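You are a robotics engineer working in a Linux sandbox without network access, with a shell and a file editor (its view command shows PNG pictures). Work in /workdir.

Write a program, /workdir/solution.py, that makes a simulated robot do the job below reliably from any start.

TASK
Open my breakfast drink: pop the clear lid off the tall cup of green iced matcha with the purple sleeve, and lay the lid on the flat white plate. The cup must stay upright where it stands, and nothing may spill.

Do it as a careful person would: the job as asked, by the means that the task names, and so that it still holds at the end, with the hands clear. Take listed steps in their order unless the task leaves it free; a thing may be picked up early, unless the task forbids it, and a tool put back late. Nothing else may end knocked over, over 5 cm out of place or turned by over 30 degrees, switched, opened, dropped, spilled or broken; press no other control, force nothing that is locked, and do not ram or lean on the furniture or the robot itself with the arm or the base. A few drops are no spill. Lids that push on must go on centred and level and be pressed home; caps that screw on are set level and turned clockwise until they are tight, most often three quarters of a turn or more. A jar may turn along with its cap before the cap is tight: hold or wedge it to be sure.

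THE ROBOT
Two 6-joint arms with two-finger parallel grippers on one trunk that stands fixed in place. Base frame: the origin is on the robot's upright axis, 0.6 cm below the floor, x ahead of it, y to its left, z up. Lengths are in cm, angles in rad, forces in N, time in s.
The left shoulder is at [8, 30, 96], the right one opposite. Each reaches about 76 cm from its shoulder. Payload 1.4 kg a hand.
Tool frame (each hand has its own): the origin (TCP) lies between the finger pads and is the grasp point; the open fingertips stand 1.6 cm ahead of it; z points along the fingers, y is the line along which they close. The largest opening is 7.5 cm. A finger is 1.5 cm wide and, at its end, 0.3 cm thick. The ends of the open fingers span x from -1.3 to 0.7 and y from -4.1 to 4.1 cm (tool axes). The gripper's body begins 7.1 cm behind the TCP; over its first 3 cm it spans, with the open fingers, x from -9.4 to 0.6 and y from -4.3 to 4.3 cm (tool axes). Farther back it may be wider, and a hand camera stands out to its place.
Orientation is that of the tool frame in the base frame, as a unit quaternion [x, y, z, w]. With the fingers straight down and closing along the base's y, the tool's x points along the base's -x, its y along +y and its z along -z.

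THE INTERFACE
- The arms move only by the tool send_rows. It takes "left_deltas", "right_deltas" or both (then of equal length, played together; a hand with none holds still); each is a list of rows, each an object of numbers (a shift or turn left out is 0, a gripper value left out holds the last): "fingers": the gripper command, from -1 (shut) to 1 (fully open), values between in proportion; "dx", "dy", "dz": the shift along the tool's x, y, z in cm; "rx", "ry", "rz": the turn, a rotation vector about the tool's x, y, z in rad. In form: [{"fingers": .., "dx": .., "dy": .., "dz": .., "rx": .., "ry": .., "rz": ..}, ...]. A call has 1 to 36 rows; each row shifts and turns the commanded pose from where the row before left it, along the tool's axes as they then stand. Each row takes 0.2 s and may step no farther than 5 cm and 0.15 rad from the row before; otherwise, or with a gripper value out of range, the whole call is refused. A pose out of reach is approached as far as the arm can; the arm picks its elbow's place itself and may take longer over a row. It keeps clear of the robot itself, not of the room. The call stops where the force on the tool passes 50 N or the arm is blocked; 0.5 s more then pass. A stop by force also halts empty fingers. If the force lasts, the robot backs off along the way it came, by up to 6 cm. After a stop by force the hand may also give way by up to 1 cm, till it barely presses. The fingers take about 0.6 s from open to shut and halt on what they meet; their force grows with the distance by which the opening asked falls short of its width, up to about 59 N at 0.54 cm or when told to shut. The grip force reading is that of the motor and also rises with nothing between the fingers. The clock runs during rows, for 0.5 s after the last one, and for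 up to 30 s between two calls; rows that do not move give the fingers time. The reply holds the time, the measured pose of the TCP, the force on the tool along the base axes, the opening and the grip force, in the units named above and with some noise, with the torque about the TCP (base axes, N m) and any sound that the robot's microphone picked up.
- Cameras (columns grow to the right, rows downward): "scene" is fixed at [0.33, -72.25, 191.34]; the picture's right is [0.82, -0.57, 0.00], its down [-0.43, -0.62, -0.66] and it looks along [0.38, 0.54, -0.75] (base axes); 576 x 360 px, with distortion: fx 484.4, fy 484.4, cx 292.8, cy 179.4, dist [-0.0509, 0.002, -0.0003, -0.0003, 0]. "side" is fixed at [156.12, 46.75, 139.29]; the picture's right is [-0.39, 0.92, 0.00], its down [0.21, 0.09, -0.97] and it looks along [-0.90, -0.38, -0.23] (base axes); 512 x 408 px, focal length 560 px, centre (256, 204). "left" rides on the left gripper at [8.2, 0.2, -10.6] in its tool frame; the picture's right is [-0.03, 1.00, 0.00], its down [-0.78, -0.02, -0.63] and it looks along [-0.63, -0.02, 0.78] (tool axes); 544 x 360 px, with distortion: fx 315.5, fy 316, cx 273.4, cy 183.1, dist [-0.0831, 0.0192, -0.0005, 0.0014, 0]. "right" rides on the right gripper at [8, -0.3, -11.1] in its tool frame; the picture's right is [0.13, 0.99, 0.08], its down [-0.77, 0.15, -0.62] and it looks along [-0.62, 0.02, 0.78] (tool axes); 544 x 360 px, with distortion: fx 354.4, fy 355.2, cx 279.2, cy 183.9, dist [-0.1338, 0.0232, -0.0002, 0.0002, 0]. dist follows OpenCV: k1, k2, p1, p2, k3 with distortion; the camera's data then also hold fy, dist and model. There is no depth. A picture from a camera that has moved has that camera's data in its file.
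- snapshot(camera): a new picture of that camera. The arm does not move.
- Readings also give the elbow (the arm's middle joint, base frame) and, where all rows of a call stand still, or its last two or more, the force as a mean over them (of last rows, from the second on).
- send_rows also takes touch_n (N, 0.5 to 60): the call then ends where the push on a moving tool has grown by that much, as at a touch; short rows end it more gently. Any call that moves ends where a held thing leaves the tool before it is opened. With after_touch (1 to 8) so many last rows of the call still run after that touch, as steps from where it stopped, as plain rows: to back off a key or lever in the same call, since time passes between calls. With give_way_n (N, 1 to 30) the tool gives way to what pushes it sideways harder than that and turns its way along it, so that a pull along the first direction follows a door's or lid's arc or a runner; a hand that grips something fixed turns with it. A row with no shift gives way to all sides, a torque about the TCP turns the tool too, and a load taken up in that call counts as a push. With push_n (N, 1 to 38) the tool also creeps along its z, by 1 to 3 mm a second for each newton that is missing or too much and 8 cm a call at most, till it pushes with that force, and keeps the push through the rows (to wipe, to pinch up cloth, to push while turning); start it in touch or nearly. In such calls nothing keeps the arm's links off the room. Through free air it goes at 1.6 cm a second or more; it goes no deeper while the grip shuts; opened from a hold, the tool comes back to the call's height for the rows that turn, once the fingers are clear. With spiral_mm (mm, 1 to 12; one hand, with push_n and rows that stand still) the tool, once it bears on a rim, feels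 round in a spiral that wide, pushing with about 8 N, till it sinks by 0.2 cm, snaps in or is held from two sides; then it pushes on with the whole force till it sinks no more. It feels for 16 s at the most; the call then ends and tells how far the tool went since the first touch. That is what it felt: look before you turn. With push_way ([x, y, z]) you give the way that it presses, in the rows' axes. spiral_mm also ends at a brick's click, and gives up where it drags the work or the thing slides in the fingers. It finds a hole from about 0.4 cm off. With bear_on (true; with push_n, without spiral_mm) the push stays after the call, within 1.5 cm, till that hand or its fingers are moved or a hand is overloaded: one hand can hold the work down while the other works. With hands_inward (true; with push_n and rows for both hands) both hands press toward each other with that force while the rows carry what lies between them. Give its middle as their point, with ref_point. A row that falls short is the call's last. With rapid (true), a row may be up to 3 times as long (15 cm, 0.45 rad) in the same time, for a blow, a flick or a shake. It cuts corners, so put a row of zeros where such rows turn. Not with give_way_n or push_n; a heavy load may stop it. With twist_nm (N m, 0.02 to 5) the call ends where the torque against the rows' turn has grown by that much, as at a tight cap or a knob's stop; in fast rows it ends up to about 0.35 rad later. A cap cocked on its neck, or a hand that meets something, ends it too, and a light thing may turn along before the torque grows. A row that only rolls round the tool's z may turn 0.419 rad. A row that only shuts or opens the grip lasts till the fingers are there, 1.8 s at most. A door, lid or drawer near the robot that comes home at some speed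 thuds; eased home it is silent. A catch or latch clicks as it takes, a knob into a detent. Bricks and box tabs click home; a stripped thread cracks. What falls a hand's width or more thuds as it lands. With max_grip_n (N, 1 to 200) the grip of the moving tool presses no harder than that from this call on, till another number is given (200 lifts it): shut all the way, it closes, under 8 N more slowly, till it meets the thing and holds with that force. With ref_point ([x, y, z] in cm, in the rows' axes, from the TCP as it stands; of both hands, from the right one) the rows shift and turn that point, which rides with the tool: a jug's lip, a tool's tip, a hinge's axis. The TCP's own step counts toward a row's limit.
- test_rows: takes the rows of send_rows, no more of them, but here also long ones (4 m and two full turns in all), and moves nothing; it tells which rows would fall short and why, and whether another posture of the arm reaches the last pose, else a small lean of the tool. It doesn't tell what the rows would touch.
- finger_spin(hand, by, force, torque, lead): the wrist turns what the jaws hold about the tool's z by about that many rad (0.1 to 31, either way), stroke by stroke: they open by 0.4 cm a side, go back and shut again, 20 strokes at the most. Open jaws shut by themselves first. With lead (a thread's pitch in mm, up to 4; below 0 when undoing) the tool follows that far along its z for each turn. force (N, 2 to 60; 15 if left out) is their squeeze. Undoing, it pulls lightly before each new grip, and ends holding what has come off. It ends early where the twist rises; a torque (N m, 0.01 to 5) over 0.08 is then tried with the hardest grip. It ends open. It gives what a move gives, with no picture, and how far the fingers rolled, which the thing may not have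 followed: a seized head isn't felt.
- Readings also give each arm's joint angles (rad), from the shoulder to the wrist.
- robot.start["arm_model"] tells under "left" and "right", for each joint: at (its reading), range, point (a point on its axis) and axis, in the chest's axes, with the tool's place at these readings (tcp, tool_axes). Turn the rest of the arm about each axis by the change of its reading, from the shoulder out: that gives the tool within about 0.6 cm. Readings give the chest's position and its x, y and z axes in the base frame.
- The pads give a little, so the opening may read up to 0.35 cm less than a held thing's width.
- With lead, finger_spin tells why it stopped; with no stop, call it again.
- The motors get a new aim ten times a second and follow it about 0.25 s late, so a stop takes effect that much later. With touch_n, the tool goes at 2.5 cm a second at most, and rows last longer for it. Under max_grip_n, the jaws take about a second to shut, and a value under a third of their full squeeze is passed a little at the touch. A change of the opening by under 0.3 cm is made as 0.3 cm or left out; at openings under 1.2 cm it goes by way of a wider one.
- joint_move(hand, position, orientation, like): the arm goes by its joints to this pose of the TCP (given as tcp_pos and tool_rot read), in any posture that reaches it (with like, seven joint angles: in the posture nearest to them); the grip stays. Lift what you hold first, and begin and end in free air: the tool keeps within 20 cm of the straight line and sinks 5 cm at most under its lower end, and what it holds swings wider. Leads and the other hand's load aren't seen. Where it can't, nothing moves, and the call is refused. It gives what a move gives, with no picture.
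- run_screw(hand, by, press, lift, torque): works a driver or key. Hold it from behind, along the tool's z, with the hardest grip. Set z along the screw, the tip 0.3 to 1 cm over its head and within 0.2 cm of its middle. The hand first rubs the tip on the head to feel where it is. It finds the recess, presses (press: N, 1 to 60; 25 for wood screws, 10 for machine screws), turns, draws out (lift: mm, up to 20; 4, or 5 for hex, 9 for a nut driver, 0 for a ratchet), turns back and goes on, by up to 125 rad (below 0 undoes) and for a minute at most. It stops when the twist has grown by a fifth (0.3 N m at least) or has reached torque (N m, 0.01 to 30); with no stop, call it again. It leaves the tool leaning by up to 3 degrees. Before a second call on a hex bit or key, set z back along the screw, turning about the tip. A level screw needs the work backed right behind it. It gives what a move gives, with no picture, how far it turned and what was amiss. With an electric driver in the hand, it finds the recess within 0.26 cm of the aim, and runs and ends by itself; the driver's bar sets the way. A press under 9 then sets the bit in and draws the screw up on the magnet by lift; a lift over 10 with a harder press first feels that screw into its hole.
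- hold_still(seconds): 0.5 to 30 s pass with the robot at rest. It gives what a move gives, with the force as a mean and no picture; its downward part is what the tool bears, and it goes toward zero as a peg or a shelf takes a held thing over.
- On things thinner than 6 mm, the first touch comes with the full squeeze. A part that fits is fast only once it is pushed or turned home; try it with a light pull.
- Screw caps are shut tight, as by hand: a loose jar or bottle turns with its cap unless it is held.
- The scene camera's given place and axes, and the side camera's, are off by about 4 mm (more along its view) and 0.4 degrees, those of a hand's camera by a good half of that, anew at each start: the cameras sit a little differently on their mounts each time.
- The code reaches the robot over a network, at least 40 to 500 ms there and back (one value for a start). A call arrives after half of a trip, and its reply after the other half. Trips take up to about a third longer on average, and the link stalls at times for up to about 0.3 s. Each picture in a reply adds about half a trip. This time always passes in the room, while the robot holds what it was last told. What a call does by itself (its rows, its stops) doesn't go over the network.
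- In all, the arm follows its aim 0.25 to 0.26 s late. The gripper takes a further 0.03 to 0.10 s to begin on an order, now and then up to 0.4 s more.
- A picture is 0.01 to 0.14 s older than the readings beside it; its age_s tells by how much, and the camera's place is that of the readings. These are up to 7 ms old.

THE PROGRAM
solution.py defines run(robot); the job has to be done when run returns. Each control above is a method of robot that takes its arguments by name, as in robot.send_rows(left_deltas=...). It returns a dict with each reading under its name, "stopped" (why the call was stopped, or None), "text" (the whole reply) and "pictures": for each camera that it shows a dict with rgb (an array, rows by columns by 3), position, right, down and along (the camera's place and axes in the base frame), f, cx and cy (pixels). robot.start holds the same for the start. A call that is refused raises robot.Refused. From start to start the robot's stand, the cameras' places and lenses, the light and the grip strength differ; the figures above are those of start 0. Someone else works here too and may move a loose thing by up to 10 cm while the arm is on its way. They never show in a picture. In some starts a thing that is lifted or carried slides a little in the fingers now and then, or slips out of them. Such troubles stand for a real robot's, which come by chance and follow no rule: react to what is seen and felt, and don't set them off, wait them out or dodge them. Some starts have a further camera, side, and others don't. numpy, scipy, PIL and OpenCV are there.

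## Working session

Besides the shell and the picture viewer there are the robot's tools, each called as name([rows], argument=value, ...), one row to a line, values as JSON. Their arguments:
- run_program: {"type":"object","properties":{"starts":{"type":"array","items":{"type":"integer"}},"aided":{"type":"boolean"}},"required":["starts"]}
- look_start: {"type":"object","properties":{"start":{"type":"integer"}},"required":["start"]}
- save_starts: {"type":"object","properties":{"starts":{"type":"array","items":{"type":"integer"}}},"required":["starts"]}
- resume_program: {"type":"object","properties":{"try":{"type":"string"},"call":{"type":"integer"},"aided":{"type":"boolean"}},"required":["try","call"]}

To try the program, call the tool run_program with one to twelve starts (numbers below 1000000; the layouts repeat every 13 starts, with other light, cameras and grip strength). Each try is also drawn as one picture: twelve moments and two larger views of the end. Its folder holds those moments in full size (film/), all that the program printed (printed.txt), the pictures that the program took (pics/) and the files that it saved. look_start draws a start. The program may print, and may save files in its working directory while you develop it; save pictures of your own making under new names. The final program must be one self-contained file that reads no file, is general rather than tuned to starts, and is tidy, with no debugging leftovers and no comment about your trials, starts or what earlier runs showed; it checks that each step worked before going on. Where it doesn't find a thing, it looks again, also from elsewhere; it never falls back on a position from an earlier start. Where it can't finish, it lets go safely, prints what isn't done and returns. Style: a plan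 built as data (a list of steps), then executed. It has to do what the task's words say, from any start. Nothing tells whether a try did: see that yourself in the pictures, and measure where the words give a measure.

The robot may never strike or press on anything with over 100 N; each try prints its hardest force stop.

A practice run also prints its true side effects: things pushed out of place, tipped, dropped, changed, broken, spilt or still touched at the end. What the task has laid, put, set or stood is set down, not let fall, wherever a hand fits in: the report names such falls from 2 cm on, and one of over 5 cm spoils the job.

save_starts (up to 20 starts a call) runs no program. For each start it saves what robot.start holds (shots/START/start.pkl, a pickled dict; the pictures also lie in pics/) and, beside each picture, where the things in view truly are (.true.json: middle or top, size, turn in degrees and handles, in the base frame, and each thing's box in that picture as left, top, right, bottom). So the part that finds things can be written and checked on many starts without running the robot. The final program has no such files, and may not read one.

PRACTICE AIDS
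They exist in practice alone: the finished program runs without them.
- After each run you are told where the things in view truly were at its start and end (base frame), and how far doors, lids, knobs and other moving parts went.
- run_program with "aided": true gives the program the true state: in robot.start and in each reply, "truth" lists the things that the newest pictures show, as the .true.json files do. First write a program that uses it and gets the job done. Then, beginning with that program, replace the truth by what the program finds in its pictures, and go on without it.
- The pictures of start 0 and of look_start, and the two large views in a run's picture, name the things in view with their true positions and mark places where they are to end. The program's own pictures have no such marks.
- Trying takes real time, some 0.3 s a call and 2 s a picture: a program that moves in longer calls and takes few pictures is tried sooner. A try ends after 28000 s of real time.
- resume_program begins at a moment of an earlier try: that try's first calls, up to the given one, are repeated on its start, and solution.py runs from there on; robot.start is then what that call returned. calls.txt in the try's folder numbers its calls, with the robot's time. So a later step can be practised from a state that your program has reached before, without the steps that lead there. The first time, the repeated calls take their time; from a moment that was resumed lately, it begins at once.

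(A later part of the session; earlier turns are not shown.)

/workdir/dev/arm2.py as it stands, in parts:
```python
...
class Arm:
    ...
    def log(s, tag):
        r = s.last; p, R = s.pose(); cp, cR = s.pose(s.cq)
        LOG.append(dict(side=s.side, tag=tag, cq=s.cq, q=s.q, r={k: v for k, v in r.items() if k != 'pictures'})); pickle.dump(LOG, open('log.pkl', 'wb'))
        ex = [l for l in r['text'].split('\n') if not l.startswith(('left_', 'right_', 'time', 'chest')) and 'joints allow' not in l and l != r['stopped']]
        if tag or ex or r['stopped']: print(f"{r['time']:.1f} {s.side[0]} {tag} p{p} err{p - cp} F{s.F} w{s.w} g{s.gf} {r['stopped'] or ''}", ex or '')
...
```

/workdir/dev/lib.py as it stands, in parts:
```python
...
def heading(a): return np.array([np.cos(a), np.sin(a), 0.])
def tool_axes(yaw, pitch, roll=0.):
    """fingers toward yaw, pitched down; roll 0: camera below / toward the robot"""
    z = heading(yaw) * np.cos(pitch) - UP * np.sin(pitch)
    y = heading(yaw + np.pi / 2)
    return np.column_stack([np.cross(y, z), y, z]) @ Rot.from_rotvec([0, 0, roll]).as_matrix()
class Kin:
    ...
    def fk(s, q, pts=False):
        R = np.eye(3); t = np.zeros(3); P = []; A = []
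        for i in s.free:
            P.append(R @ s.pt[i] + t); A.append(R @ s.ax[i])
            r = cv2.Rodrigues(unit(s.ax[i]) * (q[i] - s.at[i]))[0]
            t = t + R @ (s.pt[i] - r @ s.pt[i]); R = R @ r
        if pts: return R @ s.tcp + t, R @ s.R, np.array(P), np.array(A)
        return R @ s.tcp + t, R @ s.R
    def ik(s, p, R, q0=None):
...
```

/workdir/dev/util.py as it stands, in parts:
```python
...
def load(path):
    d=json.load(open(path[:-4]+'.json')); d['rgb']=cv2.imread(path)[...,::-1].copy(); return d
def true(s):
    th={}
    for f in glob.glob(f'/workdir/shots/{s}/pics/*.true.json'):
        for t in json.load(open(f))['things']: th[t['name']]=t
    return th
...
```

```bash
cd /workdir; ls; ls dev runs; cat dev/lib.py; cat dev/vis.py
```

```text
dev
pics
runs
shots
solution.py
start0
tool_tab.py
v
dev:
arm.py
arm2.py
e1.py
e2.py
e3.py
lib.py
sheet.py
t1.py
t10.py
t2.py
t3.py
t4.py
t5.py
t6.py
t7.py
t8.py
t9.py
util.py
views_fit.pkl
vis.py

runs:
002_start13
003_start13
004_start13
005_start13
006_start13
006_start2
006_start4
006_start7
006_start8
006_start9
007_start13
008_start13
import numpy as np, cv2, pickle
from scipy.spatial.transform import Rotation as Rot
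from scipy.optimize import least_squares
np.set_printoptions(precision=2, suppress=True, linewidth=200)
UP = np.array([0., 0., 1.])
def unit(v):
    v = np.asarray(v, float); return v / np.linalg.norm(v)
def heading(a): return np.array([np.cos(a), np.sin(a), 0.])
def tool_axes(yaw, pitch, roll=0.):
    """fingers toward yaw, pitched down; roll 0: camera below / toward the robot"""
    z = heading(yaw) * np.cos(pitch) - UP * np.sin(pitch)
    y = heading(yaw + np.pi / 2)
    return np.column_stack([np.cross(y, z), y, z]) @ Rot.from_rotvec([0, 0, roll]).as_matrix()
class Kin:
    def __init__(s, start, side):
        m = start['arm_model'][side]
        C = np.array(start['chest axes'], float).T; o = np.array(start['chest position'], float)
        s.at = np.array(m['at']); s.rng = np.array(m['range'])
        s.pt = np.array(m['point']) @ C.T + o; s.ax = np.array(m['axis']) @ C.T
        s.tcp = C @ m['tcp'] + o; s.R = C @ np.array(m['tool_axes']).T
        s.free = [i for i in range(7) if s.rng[i, 1] > s.rng[i, 0]]
    def fk(s, q, pts=False):
        R = np.eye(3); t = np.zeros(3); P = []; A = []
        for i in s.free:
            P.append(R @ s.pt[i] + t); A.append(R @ s.ax[i])
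            r = cv2.Rodrigues(unit(s.ax[i]) * (q[i] - s.at[i]))[0]
            t = t + R @ (s.pt[i] - r @ s.pt[i]); R = R @ r
        if pts: return R @ s.tcp + t, R @ s.R, np.array(P), np.array(A)
        return R @ s.tcp + t, R @ s.R
    def ik(s, p, R, q0=None):
        q = np.array(s.at if q0 is None else q0, float)
        for it in range(80):
            pp, RR, P, A = s.fk(q, True)
            e = np.r_[p - pp, 20 * Rot.from_matrix(R @ RR.T).as_rotvec()]
            if np.linalg.norm(e) < 0.01: break
            J = np.vstack([np.cross(A, pp - P).T, 20 * A.T])
            d = np.linalg.solve(J.T @ J + 0.5 * np.eye(6), J.T @ e)
            d *= min(1, 0.3 / np.abs(d).max())
            q[s.free] += d; q = np.clip(q, s.rng[:, 0], s.rng[:, 1])
        return q, np.linalg.norm(e)
from scipy.ndimage import map_coordinates
SLEEVE = np.array([[5.605, 3.742], [10.853, 4.266]])
class View:
    def __init__(s, pic):
        s.rgb = np.asarray(pic['rgb']).astype(np.float32)
        s.o = np.array(pic['position'], float)
        U, _, Vt = np.linalg.svd(np.column_stack([pic['right'], pic['down'], pic['along']])); s.R = U @ Vt
        s.K = np.array([[pic['f'], 0, pic['cx']], [0, pic.get('fy', pic['f']), pic['cy']], [0, 0, 1.]])
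        s.dist = np.array(pic.get('dist', np.zeros(5)), float)
    def project(s, P):
        c = (np.atleast_2d(P) - s.o) @ s.R
        x, y = (c[:, :2] / np.maximum(c[:, 2:], 1e-3)).T
        k1, k2, p1, p2, k3 = s.dist
        r2 = np.minimum(x * x + y * y, 2.); g = 1 + r2 * (k1 + r2 * (k2 + r2 * k3))
        u = x * g + 2 * p1 * x * y + p2 * (r2 + 2 * x * x); v = y * g + p1 * (r2 + 2 * y * y) + 2 * p2 * x * y
        return np.column_stack([u * s.K[0, 0] + s.K[0, 2], v * s.K[1, 1] + s.K[1, 2]])
    def rays(s, px):
        n = cv2.undistortPoints(np.asarray(px, float).reshape(-1, 1, 2), s.K, s.dist).reshape(-1, 2)
        d = np.column_stack([n, np.ones(len(n))]) @ s.R.T
        return d / np.linalg.norm(d, axis=1, keepdims=True)
    def sample(s, px, img=None):
        img = s.rgb if img is None else img
        px = np.asarray(px, np.float32)
        return cv2.remap(img, px[..., 0], px[..., 1], cv2.INTER_LINEAR, borderMode=cv2.BORDER_REPLICATE)
    def inside(s, px, m=1):
        h, w = s.rgb.shape[:2]
        return (px[..., 0] >= m) & (px[..., 0] <= w - 1 - m) & (px[..., 1] >= m) & (px[..., 1] <= h - 1 - m)
def purpleness(rgb):
    l = np.log(rgb + 8.)
    return np.minimum(l[..., 0], l[..., 2]) - l[..., 1]
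def outline(view, foot, axis, size, sleeve=None, n=24):
    """Pixels round the visible part of the sleeve, with outward normals."""
    (z0, r0), (z1, r1) = (SLEEVE if sleeve is None else sleeve) * size
    rel = view.o - foot; h = rel @ axis; rad = rel - h * axis; d = np.linalg.norm(rad)
    e1 = rad / d; e2 = np.cross(axis, e1)
    lim = np.arccos(np.clip((r0 + (r1 - r0) * (h - z0) / (z1 - z0)) / d, -.9, .9))
    arc = np.arcsin(np.linspace(-.93, .93, n) * np.sin(lim)); up = np.linspace(.1, .9, n); one = np.ones(n)
    phi = np.r_[arc, lim * one, -arc, -lim * one]; t = np.r_[0 * one, up, one, 1 - up]
    def at(phi, t):
        r = r0 + (r1 - r0) * t
        return view.project(foot + np.outer(z0 + (z1 - z0) * t, axis) + np.outer(r * np.cos(phi), e1) + np.outer(r * np.sin(phi), e2))
    px = at(phi, t)
    tan = at(phi + .01 * np.r_[one, 0 * one, -one, 0 * one], t + .01 * np.r_[0 * one, one, 0 * one, -one]) - px
    tan /= np.linalg.norm(tan, axis=1, keepdims=True) + 1e-12
    return px, np.column_stack([-tan[:, 1], tan[:, 0]])
def sleeve_blob(view):
    p = purpleness(cv2.GaussianBlur(view.rgb, (0, 0), 1))
    m = ((p > .13) & (view.rgb.max(2) > 14)).astype(np.uint8)
    m = cv2.morphologyEx(cv2.morphologyEx(m, cv2.MORPH_OPEN, np.ones((3, 3))), cv2.MORPH_CLOSE, np.ones((5, 5)))
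    n, lab, st, _ = cv2.connectedComponentsWithStats(m)
    if n < 2 or st[1:, 4].max() < 50: return None
    m = lab == 1 + st[1:, 4].argmax()
    return np.argwhere(m)[:, ::-1].astype(float), np.percentile(p[m], 70)
def sleeve_edges(view, px, nrm, reach, level):
    t = np.arange(-reach - 4, reach + 4.01, .25)
    line = px[:, None] + t[None, :, None] * nrm[:, None]; tan = nrm[:, None, ::-1] * [1, -1]
    prof = sum(view.sample(line + k * tan) for k in (-1, 0, 1)) / 3
    score = np.cumsum(np.clip(purpleness(prof) - level / 2, -level / 2, level / 2), axis=1)
    found = np.full(len(px), np.nan)
    for i in range(len(px)):
        j = score[i].argmax()
        if not 14 <= j < len(t) - 14 or not view.inside(line[i, j], 3): continue
        a, b = prof[i, j - 13:j - 7].mean(0), prof[i, j + 8:j + 14].mean(0)
        mix = np.clip((prof[i, j - 10:j + 11] - a) @ (b - a) / ((b - a) @ (b - a) + 1e-6), 0, 1)
        found[i] = t[j + 10] + .125 - .25 * mix.sum()
    return px + found[:, None] * nrm
def fit_cup(view, size=1., foot=None, axis=UP, lean=.1):
    blob = sleeve_blob(view)
    if blob is None: return None
    pts, level = blob
    mid = SLEEVE[:, 0].mean() * size
    if foot is None:
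        rays = view.rays(pts); c = unit(rays.mean(0)); w = rays @ unit(np.cross(c, axis))
        dist = 2 * SLEEVE[:, 1].mean() * size / (np.percentile(w, 99) - np.percentile(w, 1) + 2 / view.K[0, 0])
        foot = view.o + c * (dist - 3 * size) + 3 * size * unit(c - (c @ axis) * axis) - mid * axis
    x = np.r_[foot + mid * axis, axis[:2] / axis[2]]; x0 = x.copy()
    def pose(x):
        a = unit([x[3], x[4], 1.]); return x[:3] - mid * a, a
    wide = view.K[0, 0] * 8 / np.linalg.norm(x[:3] - view.o)
    for reach, soft in ((.25 * wide, 3), (.15 * wide, 1.5), (4, .6), (3, .4)):
        px, nrm = outline(view, *pose(x), size)
        e = sleeve_edges(view, px, nrm, max(3, round(reach)), level); ok = np.isfinite(e[:, 0])
        if ok.sum() < 20: return None
        def res(x):
            return np.r_[((outline(view, *pose(x), size)[0] - e) * nrm).sum(1)[ok], (x[3:] - x0[3:]) * .3 / lean]
        sol = least_squares(res, x, loss='cauchy', f_scale=soft, x_scale=[1, 1, 1, .1, .1]); x = sol.x
    good = np.zeros(len(ok), bool); good[ok] = np.abs(sol.fun[:-2]) < 1
    foot, axis = pose(x)
    return dict(foot=foot, axis=axis, mid=x[:3], seen=good.reshape(4, -1).mean(1), rms=np.median(np.abs(sol.fun)), edges=e, nrm=nrm, good=good)
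TIP = np.array([.5, 4.15, 1.6])
def fingertips(opened, shut, place, axes):
    """Where the camera truly sits in the tool frame, from the outlines of the open fingertips."""
    step = .02; dy = np.arange(-2, 2, step); zs = np.arange(-1, 3.2, step)
    seen = []
    for sign in (-1, 1):
        Y, Z = np.meshgrid(sign * (TIP[1] + dy), zs)
        P = np.column_stack([np.full(Y.size, TIP[0]), Y.ravel(), Z.ravel()])
        px = opened.project(opened.o + (P - place) @ axes @ opened.R.T).reshape(*Y.shape, 2)
        ratio = cv2.GaussianBlur((opened.sample(px).mean(2) + 2) / (shut.sample(px).mean(2) + 2), (0, 0), 1)
        back, dark = np.median(ratio[zs > 2.4]), np.percentile(ratio, 3)
        if dark > .7 * back: return None
        n, lab, st, _ = cv2.connectedComponentsWithStats((ratio < (back + dark) / 2).astype(np.uint8))
        m = lab == 1 + st[1:, 4].argmax()
        top = np.flatnonzero(m.sum(1) >= 6).max()
        rows = m[max(0, top - 50):top - 10]
        outer = dy[len(dy) - 1 - rows[:, ::-1].argmax(1)].mean()
        seen.append([TIP[0], sign * (TIP[1] + outer), zs[top]])
    seen = np.array(seen)
    k = 2 * TIP[1] / (seen[1, 1] - seen[0, 1])
    return TIP * [1, 0, 1] + k * (place - seen.mean(0)), seen
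```

```bash
cd /workdir; cat dev/arm2.py; cat dev/e3.py; cat dev/util.py; cat dev/sheet.py
```

```text
KP = np.array([80, 80, 80, 10, 10, 10.])
MID = SLEEVE[:, 0].mean()
LOG = []
def truth(r): return {t['name']: t for t in r.get('truth', [])}
def opening(w): return float(np.clip(w / 3.75 - 1, -1, 1))
def tshow(r):
    T = truth(r)
    return ' '.join(f"{n}:{T[k]['centre']} t{T[k]['tilt']}" for n, k in (('cup', 'iced matcha cup'), ('lid', 'sip lid')) if k in T)
class Arm:
    def __init__(s, robot, side):
        s.robot = robot; s.side = side; s.kin = Kin(robot.start, side); s.offs = np.zeros(7); s.views = []; s.cup = None
        s.read(robot.start); s.cq = s.q.copy()
        v = View(robot.start['pictures'][side]); p, R = s.kin.fk(s.q)
        s.co = R.T @ (v.o - p); s.cA = R.T @ v.R
    def read(s, r):
        n = s.side
        s.q = s.kin.ik(np.array(r[n + '_tcp_pos'], float), Rot.from_quat(r[n + '_tool_rot']).as_matrix(), r[n + '_joint angles'])[0]
        s.F = np.array(r[n + '_ft_force']); s.w = r[n + '_gripper_width']; s.gf = r[n + '_grip_force']; s.last = r
    def pose(s, q=None): return s.kin.fk((s.q if q is None else q) + s.offs)
    def solve(s, p, R):
        q, e = s.kin.ik(p, R, s.q + s.offs)
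        if e > .1: print('UNREACHABLE', s.side, e)
        return q - s.offs
    def rows(s, qs, fingers=None):
        out = []; p0, R0 = s.kin.fk(s.cq)
        for q in qs:
            p, R = s.kin.fk(q)
            row = dict(zip(['dx', 'dy', 'dz', 'rx', 'ry', 'rz'], map(float, np.r_[R0.T @ (p - p0), Rot.from_matrix(R0.T @ R).as_rotvec()])))
            if fingers is not None: row['fingers'] = opening(fingers)
            out.append(row); p0, R0 = p, R; s.cq = q
        return out
    def send(s, qs, fingers=None, tag='', **kw):
        rows = s.rows(qs, fingers)
        for i in range(0, len(rows), 36):
            s.read(s.robot.send_rows(**{s.side + '_deltas': rows[i:i + 36]}, **kw))
        s.log(tag)
    def log(s, tag):
        r = s.last; p, R = s.pose(); cp, cR = s.pose(s.cq)
        LOG.append(dict(side=s.side, tag=tag, cq=s.cq, q=s.q, r={k: v for k, v in r.items() if k != 'pictures'})); pickle.dump(LOG, open('log.pkl', 'wb'))
        ex = [l for l in r['text'].split('\n') if not l.startswith(('left_', 'right_', 'time', 'chest')) and 'joints allow' not in l and l != r['stopped']]
        if tag or ex or r['stopped']: print(f"{r['time']:.1f} {s.side[0]} {tag} p{p} err{p - cp} F{s.F} w{s.w} g{s.gf} {r['stopped'] or ''}", ex or '')
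    def swing(s, p, R, **kw):
        q1 = s.solve(p, R); cp, cR = s.pose(s.cq)
        n = int(np.ceil(max(np.linalg.norm(p - cp) / 3.5, Rot.from_matrix(cR.T @ R).magnitude() / .12, 1)))
        s.send(np.linspace(s.cq, q1, n + 1)[1:], **kw)
    def line(s, p, R, step=1., fix=0, tol=.1, **kw):
        p0, R0 = s.pose(); bias = s.cq - s.q
        rv = Rot.from_matrix(R @ R0.T).as_rotvec(); n = int(np.ceil(max(np.linalg.norm(p - p0) / step, np.linalg.norm(rv) / .1, 1)))
        qs = [s.solve(p0 + (p - p0) * i / n, Rot.from_rotvec(rv * i / n).as_matrix() @ R0) for i in range(1, n + 1)]
        s.send([q + bias for q in qs], **kw)
        for i in range(fix):
            0 and print('      miss', p - s.pose()[0], (qs[-1] - s.q)[s.kin.free] * 100, 'bias', (s.cq - s.q)[s.kin.free] * 100)
            if np.linalg.norm(p - s.pose()[0]) < tol: break
            s.send([s.cq + qs[-1] - s.q])
    def calib(s):
        s.send([s.cq], 0); a = View(s.robot.snapshot(camera=s.side)['pictures'][s.side])
        s.send([s.cq], 7.5); b = View(s.robot.snapshot(camera=s.side)['pictures'][s.side])
        s.co = fingertips(b, a, s.co, s.cA)[0]
    def view_pose(s, target, yaw, pitch, roll, D, off=.12):
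        R = tool_axes(yaw, pitch, roll); ray = unit(s.cA[:, 2] - off * s.cA[:, 1])
        return target - R @ (D * ray + s.co), R
    def look(s, size, learn=True):
        r = s.robot.snapshot(camera=s.side); v = View(r['pictures'][s.side]); p, R = s.pose(); v.o = p + R @ s.co; v.R = R @ s.cA
        f = fit_cup(v, size) if learn else fit_cup(v, size, s.foot, lean=.01)
        if f is None: print('no cup', tshow(r)); return
        mid = R.T @ (f['mid'] - p)
        if learn:
            s.views.append((s.q, mid, R.T @ f['axis']))
            def res(x):
                dq = np.zeros(7); dq[s.kin.free] = x[:6]; o = []
                for q, m, a in s.views:
                    p, R = s.kin.fk(q + dq); o += [(p + R @ m - x[6:]) / .15, (R @ a)[:2] / .01]
                return np.r_[np.concatenate(o), x[:6] / [.01, .01, .01, .06, .06, .06]]
            x = least_squares(res, np.r_[s.offs[s.kin.free], f['mid']], loss='soft_l1', f_scale=2).x; s.offs[s.kin.free] = x[:6]
        p, R = s.pose(); s.foot = p + R @ mid - MID * size * UP
        d = p - s.foot; yaw = np.arctan2(R[1, 2], R[0, 2])
        print(f"   look {s.side[0]} foot{s.foot} lean{np.degrees(f['axis'][:2]).round(1)} seen{f['seen'].round(1)} back {-d @ heading(yaw):.2f} lat {d @ heading(yaw + np.pi / 2):.2f} h {d[2]:.2f} pitch {-np.degrees(np.arcsin(R[2, 2])):.1f}", np.degrees(s.offs[4:]).round(1) if learn else '', tshow(r))
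    def at(s, yaw, back, h, pitch, roll): return s.foot + UP * h - back * heading(yaw), tool_axes(yaw, pitch, roll)
    def strain(s, F, point):
        p, R, P, A = s.kin.fk(s.q + s.offs, True); dq = np.zeros(7)
        dq[s.kin.free] = np.cross(A, point - P) @ F / 100 / KP
        return dq
def run(robot):
    T = truth(robot.start); c = T['iced matcha cup']; size = c['size'][2] / 15
    cup = np.array(c['centre']) + UP * .7
    L, R = Arm(robot, 'left'), Arm(robot, 'right')
    for A in (L, R):
        p, Rt = A.pose()
        if p[2] < 99: A.line(np.r_[p[:2], 99], Rt, 4)
        A.swing(np.array([40, 30 if A is L else -33, 120.]), tool_axes(0, 0.1)); A.calib()
    b = np.arctan2(cup[1] - 30, cup[0] - 6) - .1; a = b + 1.5; H = np.pi / 2; ph = np.radians(20)
    L.swing(*L.view_pose(cup, b, .3, -H, 30)); L.look(size)
    L.swing(*L.view_pose(cup, b, .3, H, 30)); L.look(size)
    L.swing(*L.at(b, 12, 14.8 * size, 0, H), fingers=3); L.look(size)
    R.swing(*R.view_pose(cup, a, .4, -H, 30)); R.look(size)
    R.swing(*R.view_pose(cup, a, .8, 0, 28)); R.look(size)
    R.swing(*R.at(a, 9, 8, ph, 0)); R.look(size)
    R.line(*R.at(a, 5.5, 6, ph, 0), fix=3, tag='near'); R.look(size, 0)
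    R.line(*R.at(a, 2.85, 6, ph, 0), .5, fix=3, tag='in')
    R.send([R.cq], 0, max_grip_n=30, tag='grip')
    L.look(size, 0)
    L.line(*L.at(b, 8, 14.7 * size, 0, H), fix=2, tag='near'); L.look(size, 0)
    L.line(*L.at(b, 1.6 + 4.68 * size, 14.7 * size, 0, H), .5, fix=3, tag='in'); L.look(size, 0)
    L.send([L.cq], 1.6); L.send([L.cq], 0, max_grip_n=45, tag='pinch'); L.look(size, 0)
    robot.snapshot(camera='side'); robot.snapshot(camera='scene')
    dl = L.strain(UP, L.foot - 5 * heading(b)); dr = R.strain(-UP, R.foot - 3 * heading(b))
    R.send([R.cq + R.strain(-UP, R.foot) * k for k in (.5, 1)], tag='press')
    for i in range(16):
        r = robot.send_rows(left_deltas=L.rows([L.cq + dl * k * .5 for k in (1, 2)]), right_deltas=R.rows([R.cq + dr * k * .4 for k in (1, 2)]))
        L.read(r); R.read(r); L.log(f'pull{i + 1}'); R.log('press')
        if i > 4: print(tshow(robot.snapshot(camera='left')))
        if r['stopped'] or L.pose()[0][2] - L.foot[2] > 17.5: break
    for c in ('side', 'left', 'right'): print(tshow(robot.snapshot(camera=c)))
import json,glob,cv2,numpy as np
def load(path):
    d=json.load(open(path[:-4]+'.json')); d['rgb']=cv2.imread(path)[...,::-1].copy(); return d
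def true(s):
    th={}
    for f in glob.glob(f'/workdir/shots/{s}/pics/*.true.json'):
        for t in json.load(open(f))['things']: th[t['name']]=t
    return th
def ring(foot,axis,z,r,n=90):
    e1=np.cross(axis,[1,0,0]);e1/=np.linalg.norm(e1);e2=np.cross(axis,e1);p=np.linspace(0,2*np.pi,n)
    return foot+z*axis+r*(np.outer(np.cos(p),e1)+np.outer(np.sin(p),e2))
def draw(v,f,size=1.,sc=3,rings=((14.4,5.25),(0,3.1),(16.2,4.1))):
    im=cv2.resize(v.rgb[...,::-1].astype(np.uint8),None,fx=sc,fy=sc,interpolation=cv2.INTER_CUBIC)
    def dot(p,c,r=1): cv2.circle(im,tuple(int(round((a+.5)*sc-.5)) for a in p),r,c,-1)
    if f:
        for e,g in zip(f['edges'],f['good']):
            if np.isfinite(e[0]): dot(e,(0,255,0) if g else (0,0,255),2)
        for z,r in rings:
            for p in v.project(ring(f['foot'],f['axis'],z*size,r*size)): dot(p,(255,255,0))
    return im
import sys,glob,cv2,numpy as np
# sheet.py out cols scale files...
out,cols,sc=sys.argv[1],int(sys.argv[2]),float(sys.argv[3]); fs=sys.argv[4:]
ims=[]
for f in fs:
    im=cv2.resize(cv2.imread(f),None,fx=sc,fy=sc,interpolation=cv2.INTER_CUBIC if sc>1 else cv2.INTER_AREA)
    cv2.putText(im,f.split('/')[-3][:14]+' '+f.split('/')[-1][:-4],(4,14),0,.45,(0,255,255),1); ims.append(im)
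H=max(i.shape[0] for i in ims);W=max(i.shape[1] for i in ims)
S=np.zeros((H*((len(ims)+cols-1)//cols),W*cols,3),np.uint8)
for k,i in enumerate(ims): S[k//cols*H:k//cols*H+i.shape[0],k%cols*W:k%cols*W+i.shape[1]]=i
cv2.imwrite(out,S)
```

```bash
cd /workdir; ls runs/008_start13 runs/008_start13/pics runs/008_start13/film; cat runs/008_start13/printed.txt | cut -c1-260
```

```text
runs/008_start13:
calls.txt
film
film.png
log.pkl
pics
printed.txt
solution.py

runs/008_start13/film:
00_0s.png
01_6s.png
02_20s.png
03_27s.png
04_33s.png
05_40s.png
06_52s.png
07_58s.png
08_64s.png
09_65s.png
10_76s.png
11_80s.png

runs/008_start13/pics:
000_left.json
000_left.png
000_right.json
000_right.png
000_scene.json
000_scene.png
000_side.json
000_side.png
005_left.json
005_left.png
007_left.json
007_left.png
012_right.json
012_right.png
014_right.json
014_right.png
017_left.json
017_left.png
020_left.json
020_left.png
022_left.json
022_left.png
025_right.json
025_right.png
027_right.json
027_right.png
030_right.json
030_right.png
034_right.json
034_right.png
039_left.json
039_left.png
044_left.json
044_left.png
047_left.json
047_left.png
052_left.json
052_left.png
053_side.json
053_side.png
054_scene.json
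054_scene.png
063_left.json
063_left.png
065_left.json
065_left.png
068_left.json
068_left.png
070_left.json
070_left.png
071_side.json
071_side.png
072_left.json
072_left.png
073_right.json
073_right.png
   look l foot[ 62.76 -18.17  92.08] lean[-0.8  1. ] seen[1.  1.  0.9 1. ] back 13.97 lat -8.16 h 11.80 pitch 19.1 [ 1.2  0.1 -0.2] cup:[62.8, -18.2, 99.5] t0 lid:[62.8, -18.2, 107.3] t0
   look l foot[ 62.65 -18.33  91.97] lean[-0.1 -0.3] seen[1.  0.8 0.9 1. ] back 13.59 lat 8.14 h 12.07 pitch 17.3 [ 1.3 -0.8 -0.2] cup:[62.8, -18.2, 99.5] t0 lid:[62.8, -18.2, 107.3] t0
   look l foot[ 62.42 -18.45  92.18] lean[-0.1  0.2] seen[1.  1.  0.8 0.5] back 11.87 lat -0.24 h 15.37 pitch -0.1 [ 1.4 -1.  -0.3] cup:[62.8, -18.2, 99.5] t0 lid:[62.8, -18.2, 107.3] t0
UNREACHABLE right 0.1839228269781682
   look r foot[ 64.73 -16.93  91.41] lean[ 5.7 -0.7] seen[1.  0.9 0.9 0.8] back 17.15 lat -4.86 h 15.97 pitch 19.1 [-4.8 -2.1 -0.8] cup:[62.8, -18.2, 99.5] t0 lid:[62.8, -18.2, 107.3] t0
   look r foot[ 65.61 -17.82  91.54] lean[ 0.4 -0.9] seen[1.  1.  0.9 0.9] back 15.90 lat 1.33 h 16.42 pitch 45.7 [-6.  -0.1  0.8] cup:[62.8, -18.2, 99.5] t0 lid:[62.8, -18.2, 107.3] t0
   look r foot[ 65.44 -17.39  91.14] lean[-4.1 -2.3] seen[0.6 1.  0.5 0.6] back 9.06 lat -0.11 h 8.29 pitch 20.4 [-5.5 -1.1 -0.8] cup:[62.8, -18.2, 99.5] t0 lid:[62.8, -18.2, 107.3] t0
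42.0 r near p[ 60.73 -21.14  96.55] err[-0.28 -0.1   0.06] F[-2.9 -1.1  0.7] w7.49 g0.1  
   look r foot[ 65.44 -17.27  91.2 ] lean[-2.4 -2. ] seen[0.7 1.  0.7 1. ] back 5.51 lat -0.03 h 5.89 pitch 20.3  cup:[62.8, -18.2, 99.5] t0 lid:[62.8, -18.2, 107.3] t0
46.5 r in p[ 63.29 -19.17  97.3 ] err[-0.08 -0.23  0.19] F[-5.2 -0.9  0.2] w7.49 g0.0  
48.7 r grip p[ 63.36 -19.2   97.31] err[ 0.02 -0.34  0.31] F[ 1.6 -0.3  0.5] w6.91 g26.1  
   look l foot[ 62.69 -18.88  91.91] lean[ 1.1 -1.9] seen[0.8 0.  0.9 0.6] back 12.36 lat -0.14 h 15.65 pitch -0.1  cup:[62.8, -18.2, 99.5] t0 lid:[62.9, -18.2, 107.3] t0
51.0 l near p[ 57.24 -12.64 106.27] err[-0.07  0.27  0.51] F[-6.4  5.9  0.7] w3.04 g0.0  
   look l foot[ 62.54 -18.87  92.07] lean[ 1.  -1.4] seen[0.8 0.  1.  1. ] back 7.85 lat 0.02 h 14.37 pitch 0.2  cup:[62.8, -18.2, 99.5] t0 lid:[62.8, -18.2, 107.3] t0
55.1 l in p[ 58.16 -14.23 107.14] err[0.01 0.41 0.61] F[-5.9  7.4  0.4] w3.04 g0.1  
   look l foot[ 62.53 -18.94  92.08] lean[ 0.9 -1.4] seen[0.8 0.  0.9 1. ] back 6.35 lat 0.06 h 14.65 pitch 0.1  cup:[62.8, -18.2, 99.5] t0 lid:[62.8, -18.2, 107.3] t0
63.6 l pinch p[ 58.26 -14.33 107.39] err[0.09 0.41 1.23] F[-3.7  1.6  2. ] w1.09 g37.5  
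   look l foot[ 62.51 -18.83  92.26] lean[ 1.1 -0.8] seen[0.8 0.2 0.9 1. ] back 6.18 lat 0.08 h 15.13 pitch -1.0  cup:[62.9, -18.3, 99.5] t1 lid:[63.0, -18.3, 107.3] t1
66.1 r press p[ 63.37 -19.23  97.27] err[ 0.38 -0.29  1.27] F[ 0.3 -0.5  1.4] w6.91 g30.2  
67.3 l pull1 p[ 58.26 -14.33 107.44] err[ 0.13  0.38 -0.22] F[-3.4  3.4  0.1] w1.06 g34.7  
67.3 r press p[ 63.36 -19.24  97.25] err[ 0.63 -0.22  2.  ] F[-0.9 -0.9  2.3] w6.91 g30.0  
68.5 l pull2 p[ 58.26 -14.31 107.54] err[ 0.2   0.34 -1.61] F[-2.9  4.2 -3. ] w1.06 g34.9  
68.5 r press p[ 63.35 -19.24  97.23] err[ 0.89 -0.14  2.72] F[-0.6 -2.   3.8] w6.88 g28.2  
69.6 l pull3 p[ 58.28 -14.3  107.58] err[ 0.33  0.25 -3.05] F[-0.7  3.2 -0.7] w1.06 g34.1  
69.6 r press p[ 63.34 -19.25  97.22] err[ 1.16 -0.07  3.45] F[ 0.3 -2.5  6. ] w6.88 g27.5  
70.8 l pull4 p[ 58.3  -14.27 107.65] err[ 0.49  0.15 -4.47] F[-1.   1.6 -1.1] w1.06 g34.7  
70.8 r press p[ 63.34 -19.28  97.16] err[ 1.46 -0.01  4.11] F[-0.1 -2.3  7.6] w6.88 g27.9  
72.0 l pull5 p[ 58.3  -14.26 107.75] err[ 0.67 -0.01 -5.84] F[ 3.9 -1.8 -2.5] w1.02 g33.8  
72.0 r press p[ 63.32 -19.27  97.18] err[1.75 0.08 4.85] F[-0.2 -2.1  5.7] w6.88 g27.3  
73.2 l pull6 p[ 58.32 -14.24 107.8 ] err[ 0.89 -0.18 -7.26] F[-1.1  1.2 -4. ] w1.02 g34.4  
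73.2 r press p[ 63.31 -19.28  97.14] err[2.06 0.15 5.52] F[ 0.  -2.2  9.9] w6.88 g27.4  
cup:[62.9, -18.3, 99.5] t1 lid:[63.0, -18.4, 107.3] t1
74.8 l pull7 p[ 58.34 -14.21 107.82] err[ 1.15 -0.38 -8.7 ] F[-2.6  3.3 -3.2] w1.02 g34.1  
74.8 r press p[ 63.33 -19.3   97.12] err[2.41 0.22 6.21] F[-3.2 -2.2  6.8] w6.88 g27.5  
cup:[62.9, -18.3, 99.5] t1 lid:[63.0, -18.4, 107.3] t1
76.4 l pull8 p[ 58.34 -14.2  107.89] err[  1.43  -0.63 -10.08] F[-2.4  2.9 -5.1] w1.02 g33.8  
76.4 r press p[ 63.32 -19.3   97.11] err[2.75 0.31 6.89] F[-3.9 -2.   7.1] w6.88 g27.0  
cup:[62.9, -18.3, 99.5] t1 lid:[63.0, -18.4, 107.3] t1
78.5 l pull9 p[ 57.02 -13.31 118.3 ] err[ 0.41 -0.03 -1.11] F[-1.2  2.  -0.7] w0.67 g53.7  ['heard: pop']
78.5 r press p[ 63.3  -19.2   97.05] err[3.09 0.5  7.52] F[-5.1 -2.1  8.2] w6.85 g27.6  ['heard: pop']
cup:[62.8, -18.1, 99.5] t0 lid:[61.7, -17.6, 118.4] t7
cup:[62.8, -18.1, 99.5] t0 lid:[61.7, -17.6, 118.4] t7
cup:[62.8, -18.1, 99.5] t0 lid:[61.7, -17.6, 118.4] t7
cup:[62.8, -18.1, 99.5] t0 lid:[61.7, -17.6, 118.4] t7
```

```bash
cd /workdir; P=runs/008_start13/pics; python3 dev/sheet.py v/a.png 3 1.15 $P/052_left.png $P/053_side.png $P/054_scene.png $P/072_left.png $P/071_side.png $P/073_right.png
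```

```text
(no output)
```

View /workdir/v/a.png

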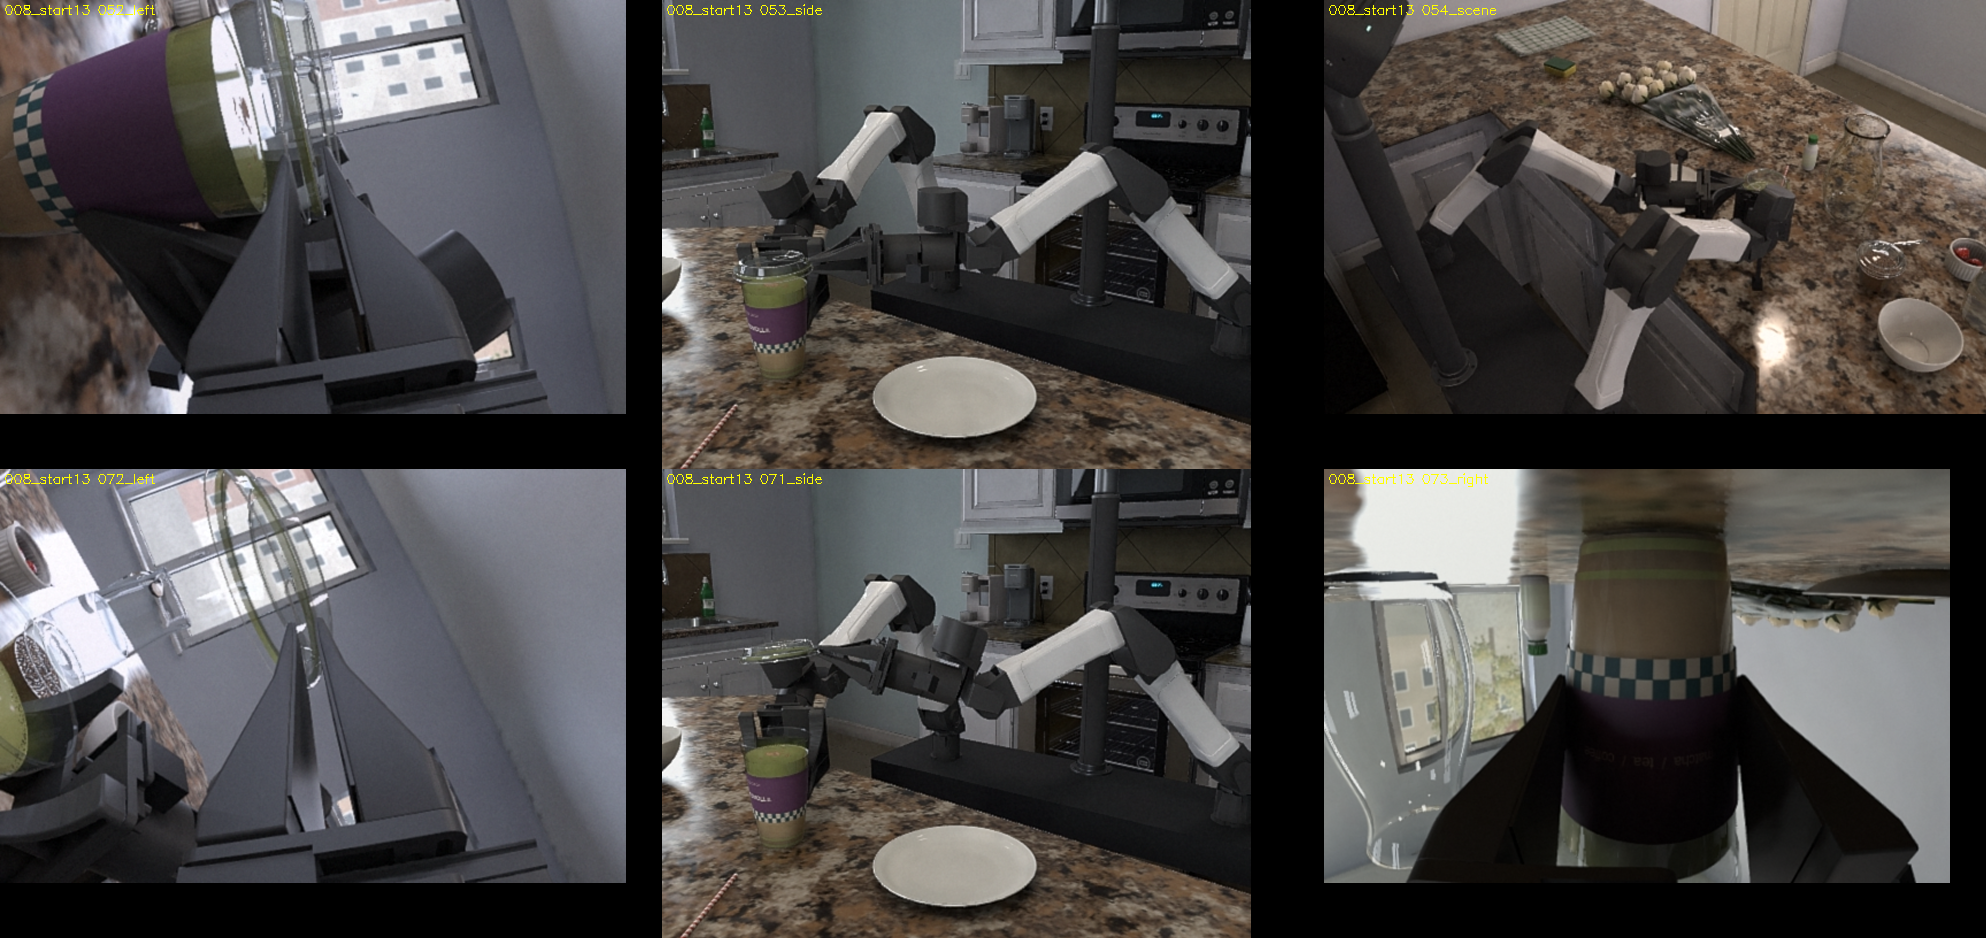

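```bash
cd /workdir; grep -h -o "\['[^]]*\]" runs/*/printed.txt | sort | uniq -c | sort -rn | cut -c1-330 | head -20; python3 - <<'E'
import pickle,glob,re
S=set()
for f in glob.glob('runs/*/log.pkl'):
    for e in pickle.load(open(f,'rb')):
        r=e.get('r') if isinstance(e,dict) else None
        if r:
            for l in r['text'].split('\n'):
                if not l.startswith(('left_','right_','time','chest')): S.add(re.sub(r'[\d.]+','#',l))
for s in S: print(s[:400])
E
cat shots/13/pics/000_scene.true.json | python3 -c "
import json,sys
d=json.load(sys.stdin)
for t in d['things']:
    if any(k in t['name'] for k in ('plate','lid','matcha')): print(t)"; python3 -c "
import pickle;d=pickle.load(open('shots/13/start.pkl','rb'));print(d['arm_model']['left'])"; nproc
```

```text
      2 ['heard: pop']
      2 ['heard: pop', 'stops so far: 1, the hardest at 64 N', 'stopped in row 4 (right hand): the force on the tool passed its limit at 64 N (the readings are from after the stop); the commanded pose is now the measured one']
      1 ['left hand out of reach, approached as far as the arm can: row 4 (row 4: the arm is stretched; short by 1.5 cm and 0.017 rad)']
      1 ['left hand out of reach, approached as far as the arm can: row 4 (row 4: joint 4 at its end (1 is at the shoulder); short by 0.8 cm and 0.0 rad)']
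heard: pop
right joints allow a turn about the tool's z of: [#, -#]
left joints allow a turn about the tool's z of: [#, -#]
right joints allow a turn about the tool's z of: [#, #]
stops so far: #, the hardest at # N
stopped in row # (right hand): the force on the tool passed its limit at # N (the readings are from after the stop); the commanded pose is now the measured one
{'name': 'iced matcha cup', 'centre': [62.8, -18.2, 99.5], 'size': [9.5, 9.3, 15.0], 'yaw': 86.0, 'tilt': 0, 'foot_top_z': [92.0, 107.0], 'box': [364, 149, 403, 212]}
{'name': 'side plate', 'centre': [57.5, 7.2, 92.9], 'size': [20.2, 19.8, 1.9], 'yaw': 86.0, 'tilt': 0, 'foot_top_z': [92.0, 93.9], 'box': [263, 142, 333, 186]}
{'name': 'sip lid', 'centre': [62.8, -18.2, 107.3], 'size': [10.5, 10.5, 1.8], 'yaw': 86.0, 'tilt': 0, 'foot_top_z': [106.4, 108.2], 'box': [362, 146, 405, 176]}
{'at': [0.00506, 0.13561, 0.0, 2.06403, 0.93881, 1.57638, -0.00559], 'range': [[-2.58309, 3.01942], [-1.53589, 2.05949], [0.0, 0.0], [0.03491, 3.05433], [-1.53589, 1.53589], [0.03491, 3.10669], [-2.05949, 2.05949]], 'point': [[6.0, 30.0, -4.09], [8.0, 29.99, 0.0], [8.0, 29.99, 0.0], [11.57, 29.97, 26.16], [34.91, 29.85, 16.6], [38.89, 29.84, 9.21], [34.95, 29.88, 5.67]], 'axis': [[0.0, 0.0, -1.0], [0.005, 1.0, 0.0], [0.0, 0.0, 0.0], [0.005, 1.0, 0.0], [0.005, 1.0, 0.0], [1.0, -0.005, 0.0031], [-0.0032, -0.0056, 1.0]], 'slides': [False, False, False, False, False, False, False], 'tcp': [30.59, 30.0, -7.44], 'tool_axes': [[-0.9999, 0.0106, -0.0031], [0.0106, 0.9999, 0.0057], [0.0032, 0.0056, -1.0]]}
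2
```

```bash
cd /workdir/dev; cat > t11.py <<'E'
from lib import *
from util import *
d=pickle.load(open('../shots/13/start.pkl','rb')); K=Kin(d,'left')
H=np.pi/2
q0=K.ik(np.array([50,10,112.]),tool_axes(-.5,.2,H),K.ik(np.array([40,30,120.]),tool_axes(0,.1))[0])[0]
for s in range(13):
    T=true(s); c=np.array(T['side plate']['centre']); z=T['side plate']['foot_top_z'][0]; cu=np.array(T['iced matcha cup']['centre'])
    b=np.arctan2(c[1]-30,c[0]-6)
    out=[]
    for back,h,p in ((6.3,3.3,.28),(6.3,3,.5),(6.3,12,.3),(12,18,.6),(12,24,.9)):
        q,e=K.ik(np.r_[c[:2],z+h]-back*heading(b),tool_axes(b,p,H),q0)
        m=np.minimum(q-K.rng[:,0],K.rng[:,1]-q)[K.free].min()
        out.append(f'{e:.1f}/{m:.2f}')
    print(s,c,cu[:2],round(np.hypot(*(c[:2]-[8,30]))),out)
print(K.fk(K.ik(np.array([45,30,95.5]),tool_axes(0,.28,H),q0)[0],True)[2])
E
python3 t11.py
```

```text
0 [57.5  7.2 92.9] [ 62.8 -18.2] 54 ['0.0/0.52', '0.0/0.55', '0.0/0.53', '0.0/0.57', '0.0/0.32']
1 [53.5  8.1 93.3] [ 59.2 -17.2] 50 ['0.0/0.53', '0.0/0.56', '0.0/0.53', '0.0/0.58', '0.0/0.33']
2 [60.4  4.  91.4] [ 64.5 -21.2] 58 ['0.0/0.52', '0.0/0.54', '0.0/0.52', '0.0/0.56', '0.0/0.34']
3 [50.9 13.4 94. ] [ 58.  -12.1] 46 ['0.0/0.39', '0.0/0.56', '0.0/0.54', '0.0/0.60', '0.0/0.30']
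4 [59.8 20.  94.5] [67.1 -5.5] 53 ['0.0/0.53', '0.0/0.55', '0.0/0.53', '0.0/0.57', '0.0/0.26']
5 [58.7 21.7 93.9] [67.2 -3.3] 51 ['0.0/0.53', '0.0/0.55', '0.0/0.53', '0.0/0.58', '0.0/0.31']
6 [50.9 16.3 92.3] [60. -8.] 45 ['0.0/0.33', '0.0/0.49', '0.0/0.54', '0.0/0.61', '0.0/0.37']
7 [50.9  7.5 90.4] [ 55.8 -17.3] 48 ['0.0/0.45', '0.0/0.56', '0.0/0.54', '0.0/0.59', '0.0/0.47']
8 [51.  15.  93.9] [59.9 -9.9] 46 ['0.0/0.37', '0.0/0.54', '0.0/0.54', '0.0/0.60', '0.0/0.31']
9 [52.1 24.5 94.4] [62.1 -0.2] 44 ['0.0/0.35', '0.0/0.51', '0.0/0.54', '0.0/0.61', '0.0/0.28']
10 [52.5  8.6 94.4] [ 56.6 -17.7] 49 ['0.0/0.53', '0.0/0.56', '0.0/0.53', '0.0/0.59', '0.0/0.29']
11 [52.2  9.8 93.3] [ 57.5 -15.6] 49 ['0.0/0.48', '0.0/0.56', '0.0/0.53', '0.0/0.59', '0.0/0.35']
12 [52.1 10.5 94.5] [ 58.  -15.4] 48 ['0.0/0.48', '0.0/0.56', '0.0/0.54', '0.0/0.59', '0.0/0.29']
[[  6.    30.01  91.91]
 [  7.96  29.63  96.  ]
 [  7.24  29.77 122.39]
 [ 22.04  26.93 102.17]
 [ 30.11  25.39 103.89]
 [ 32.41  25.6   99.12]]
```

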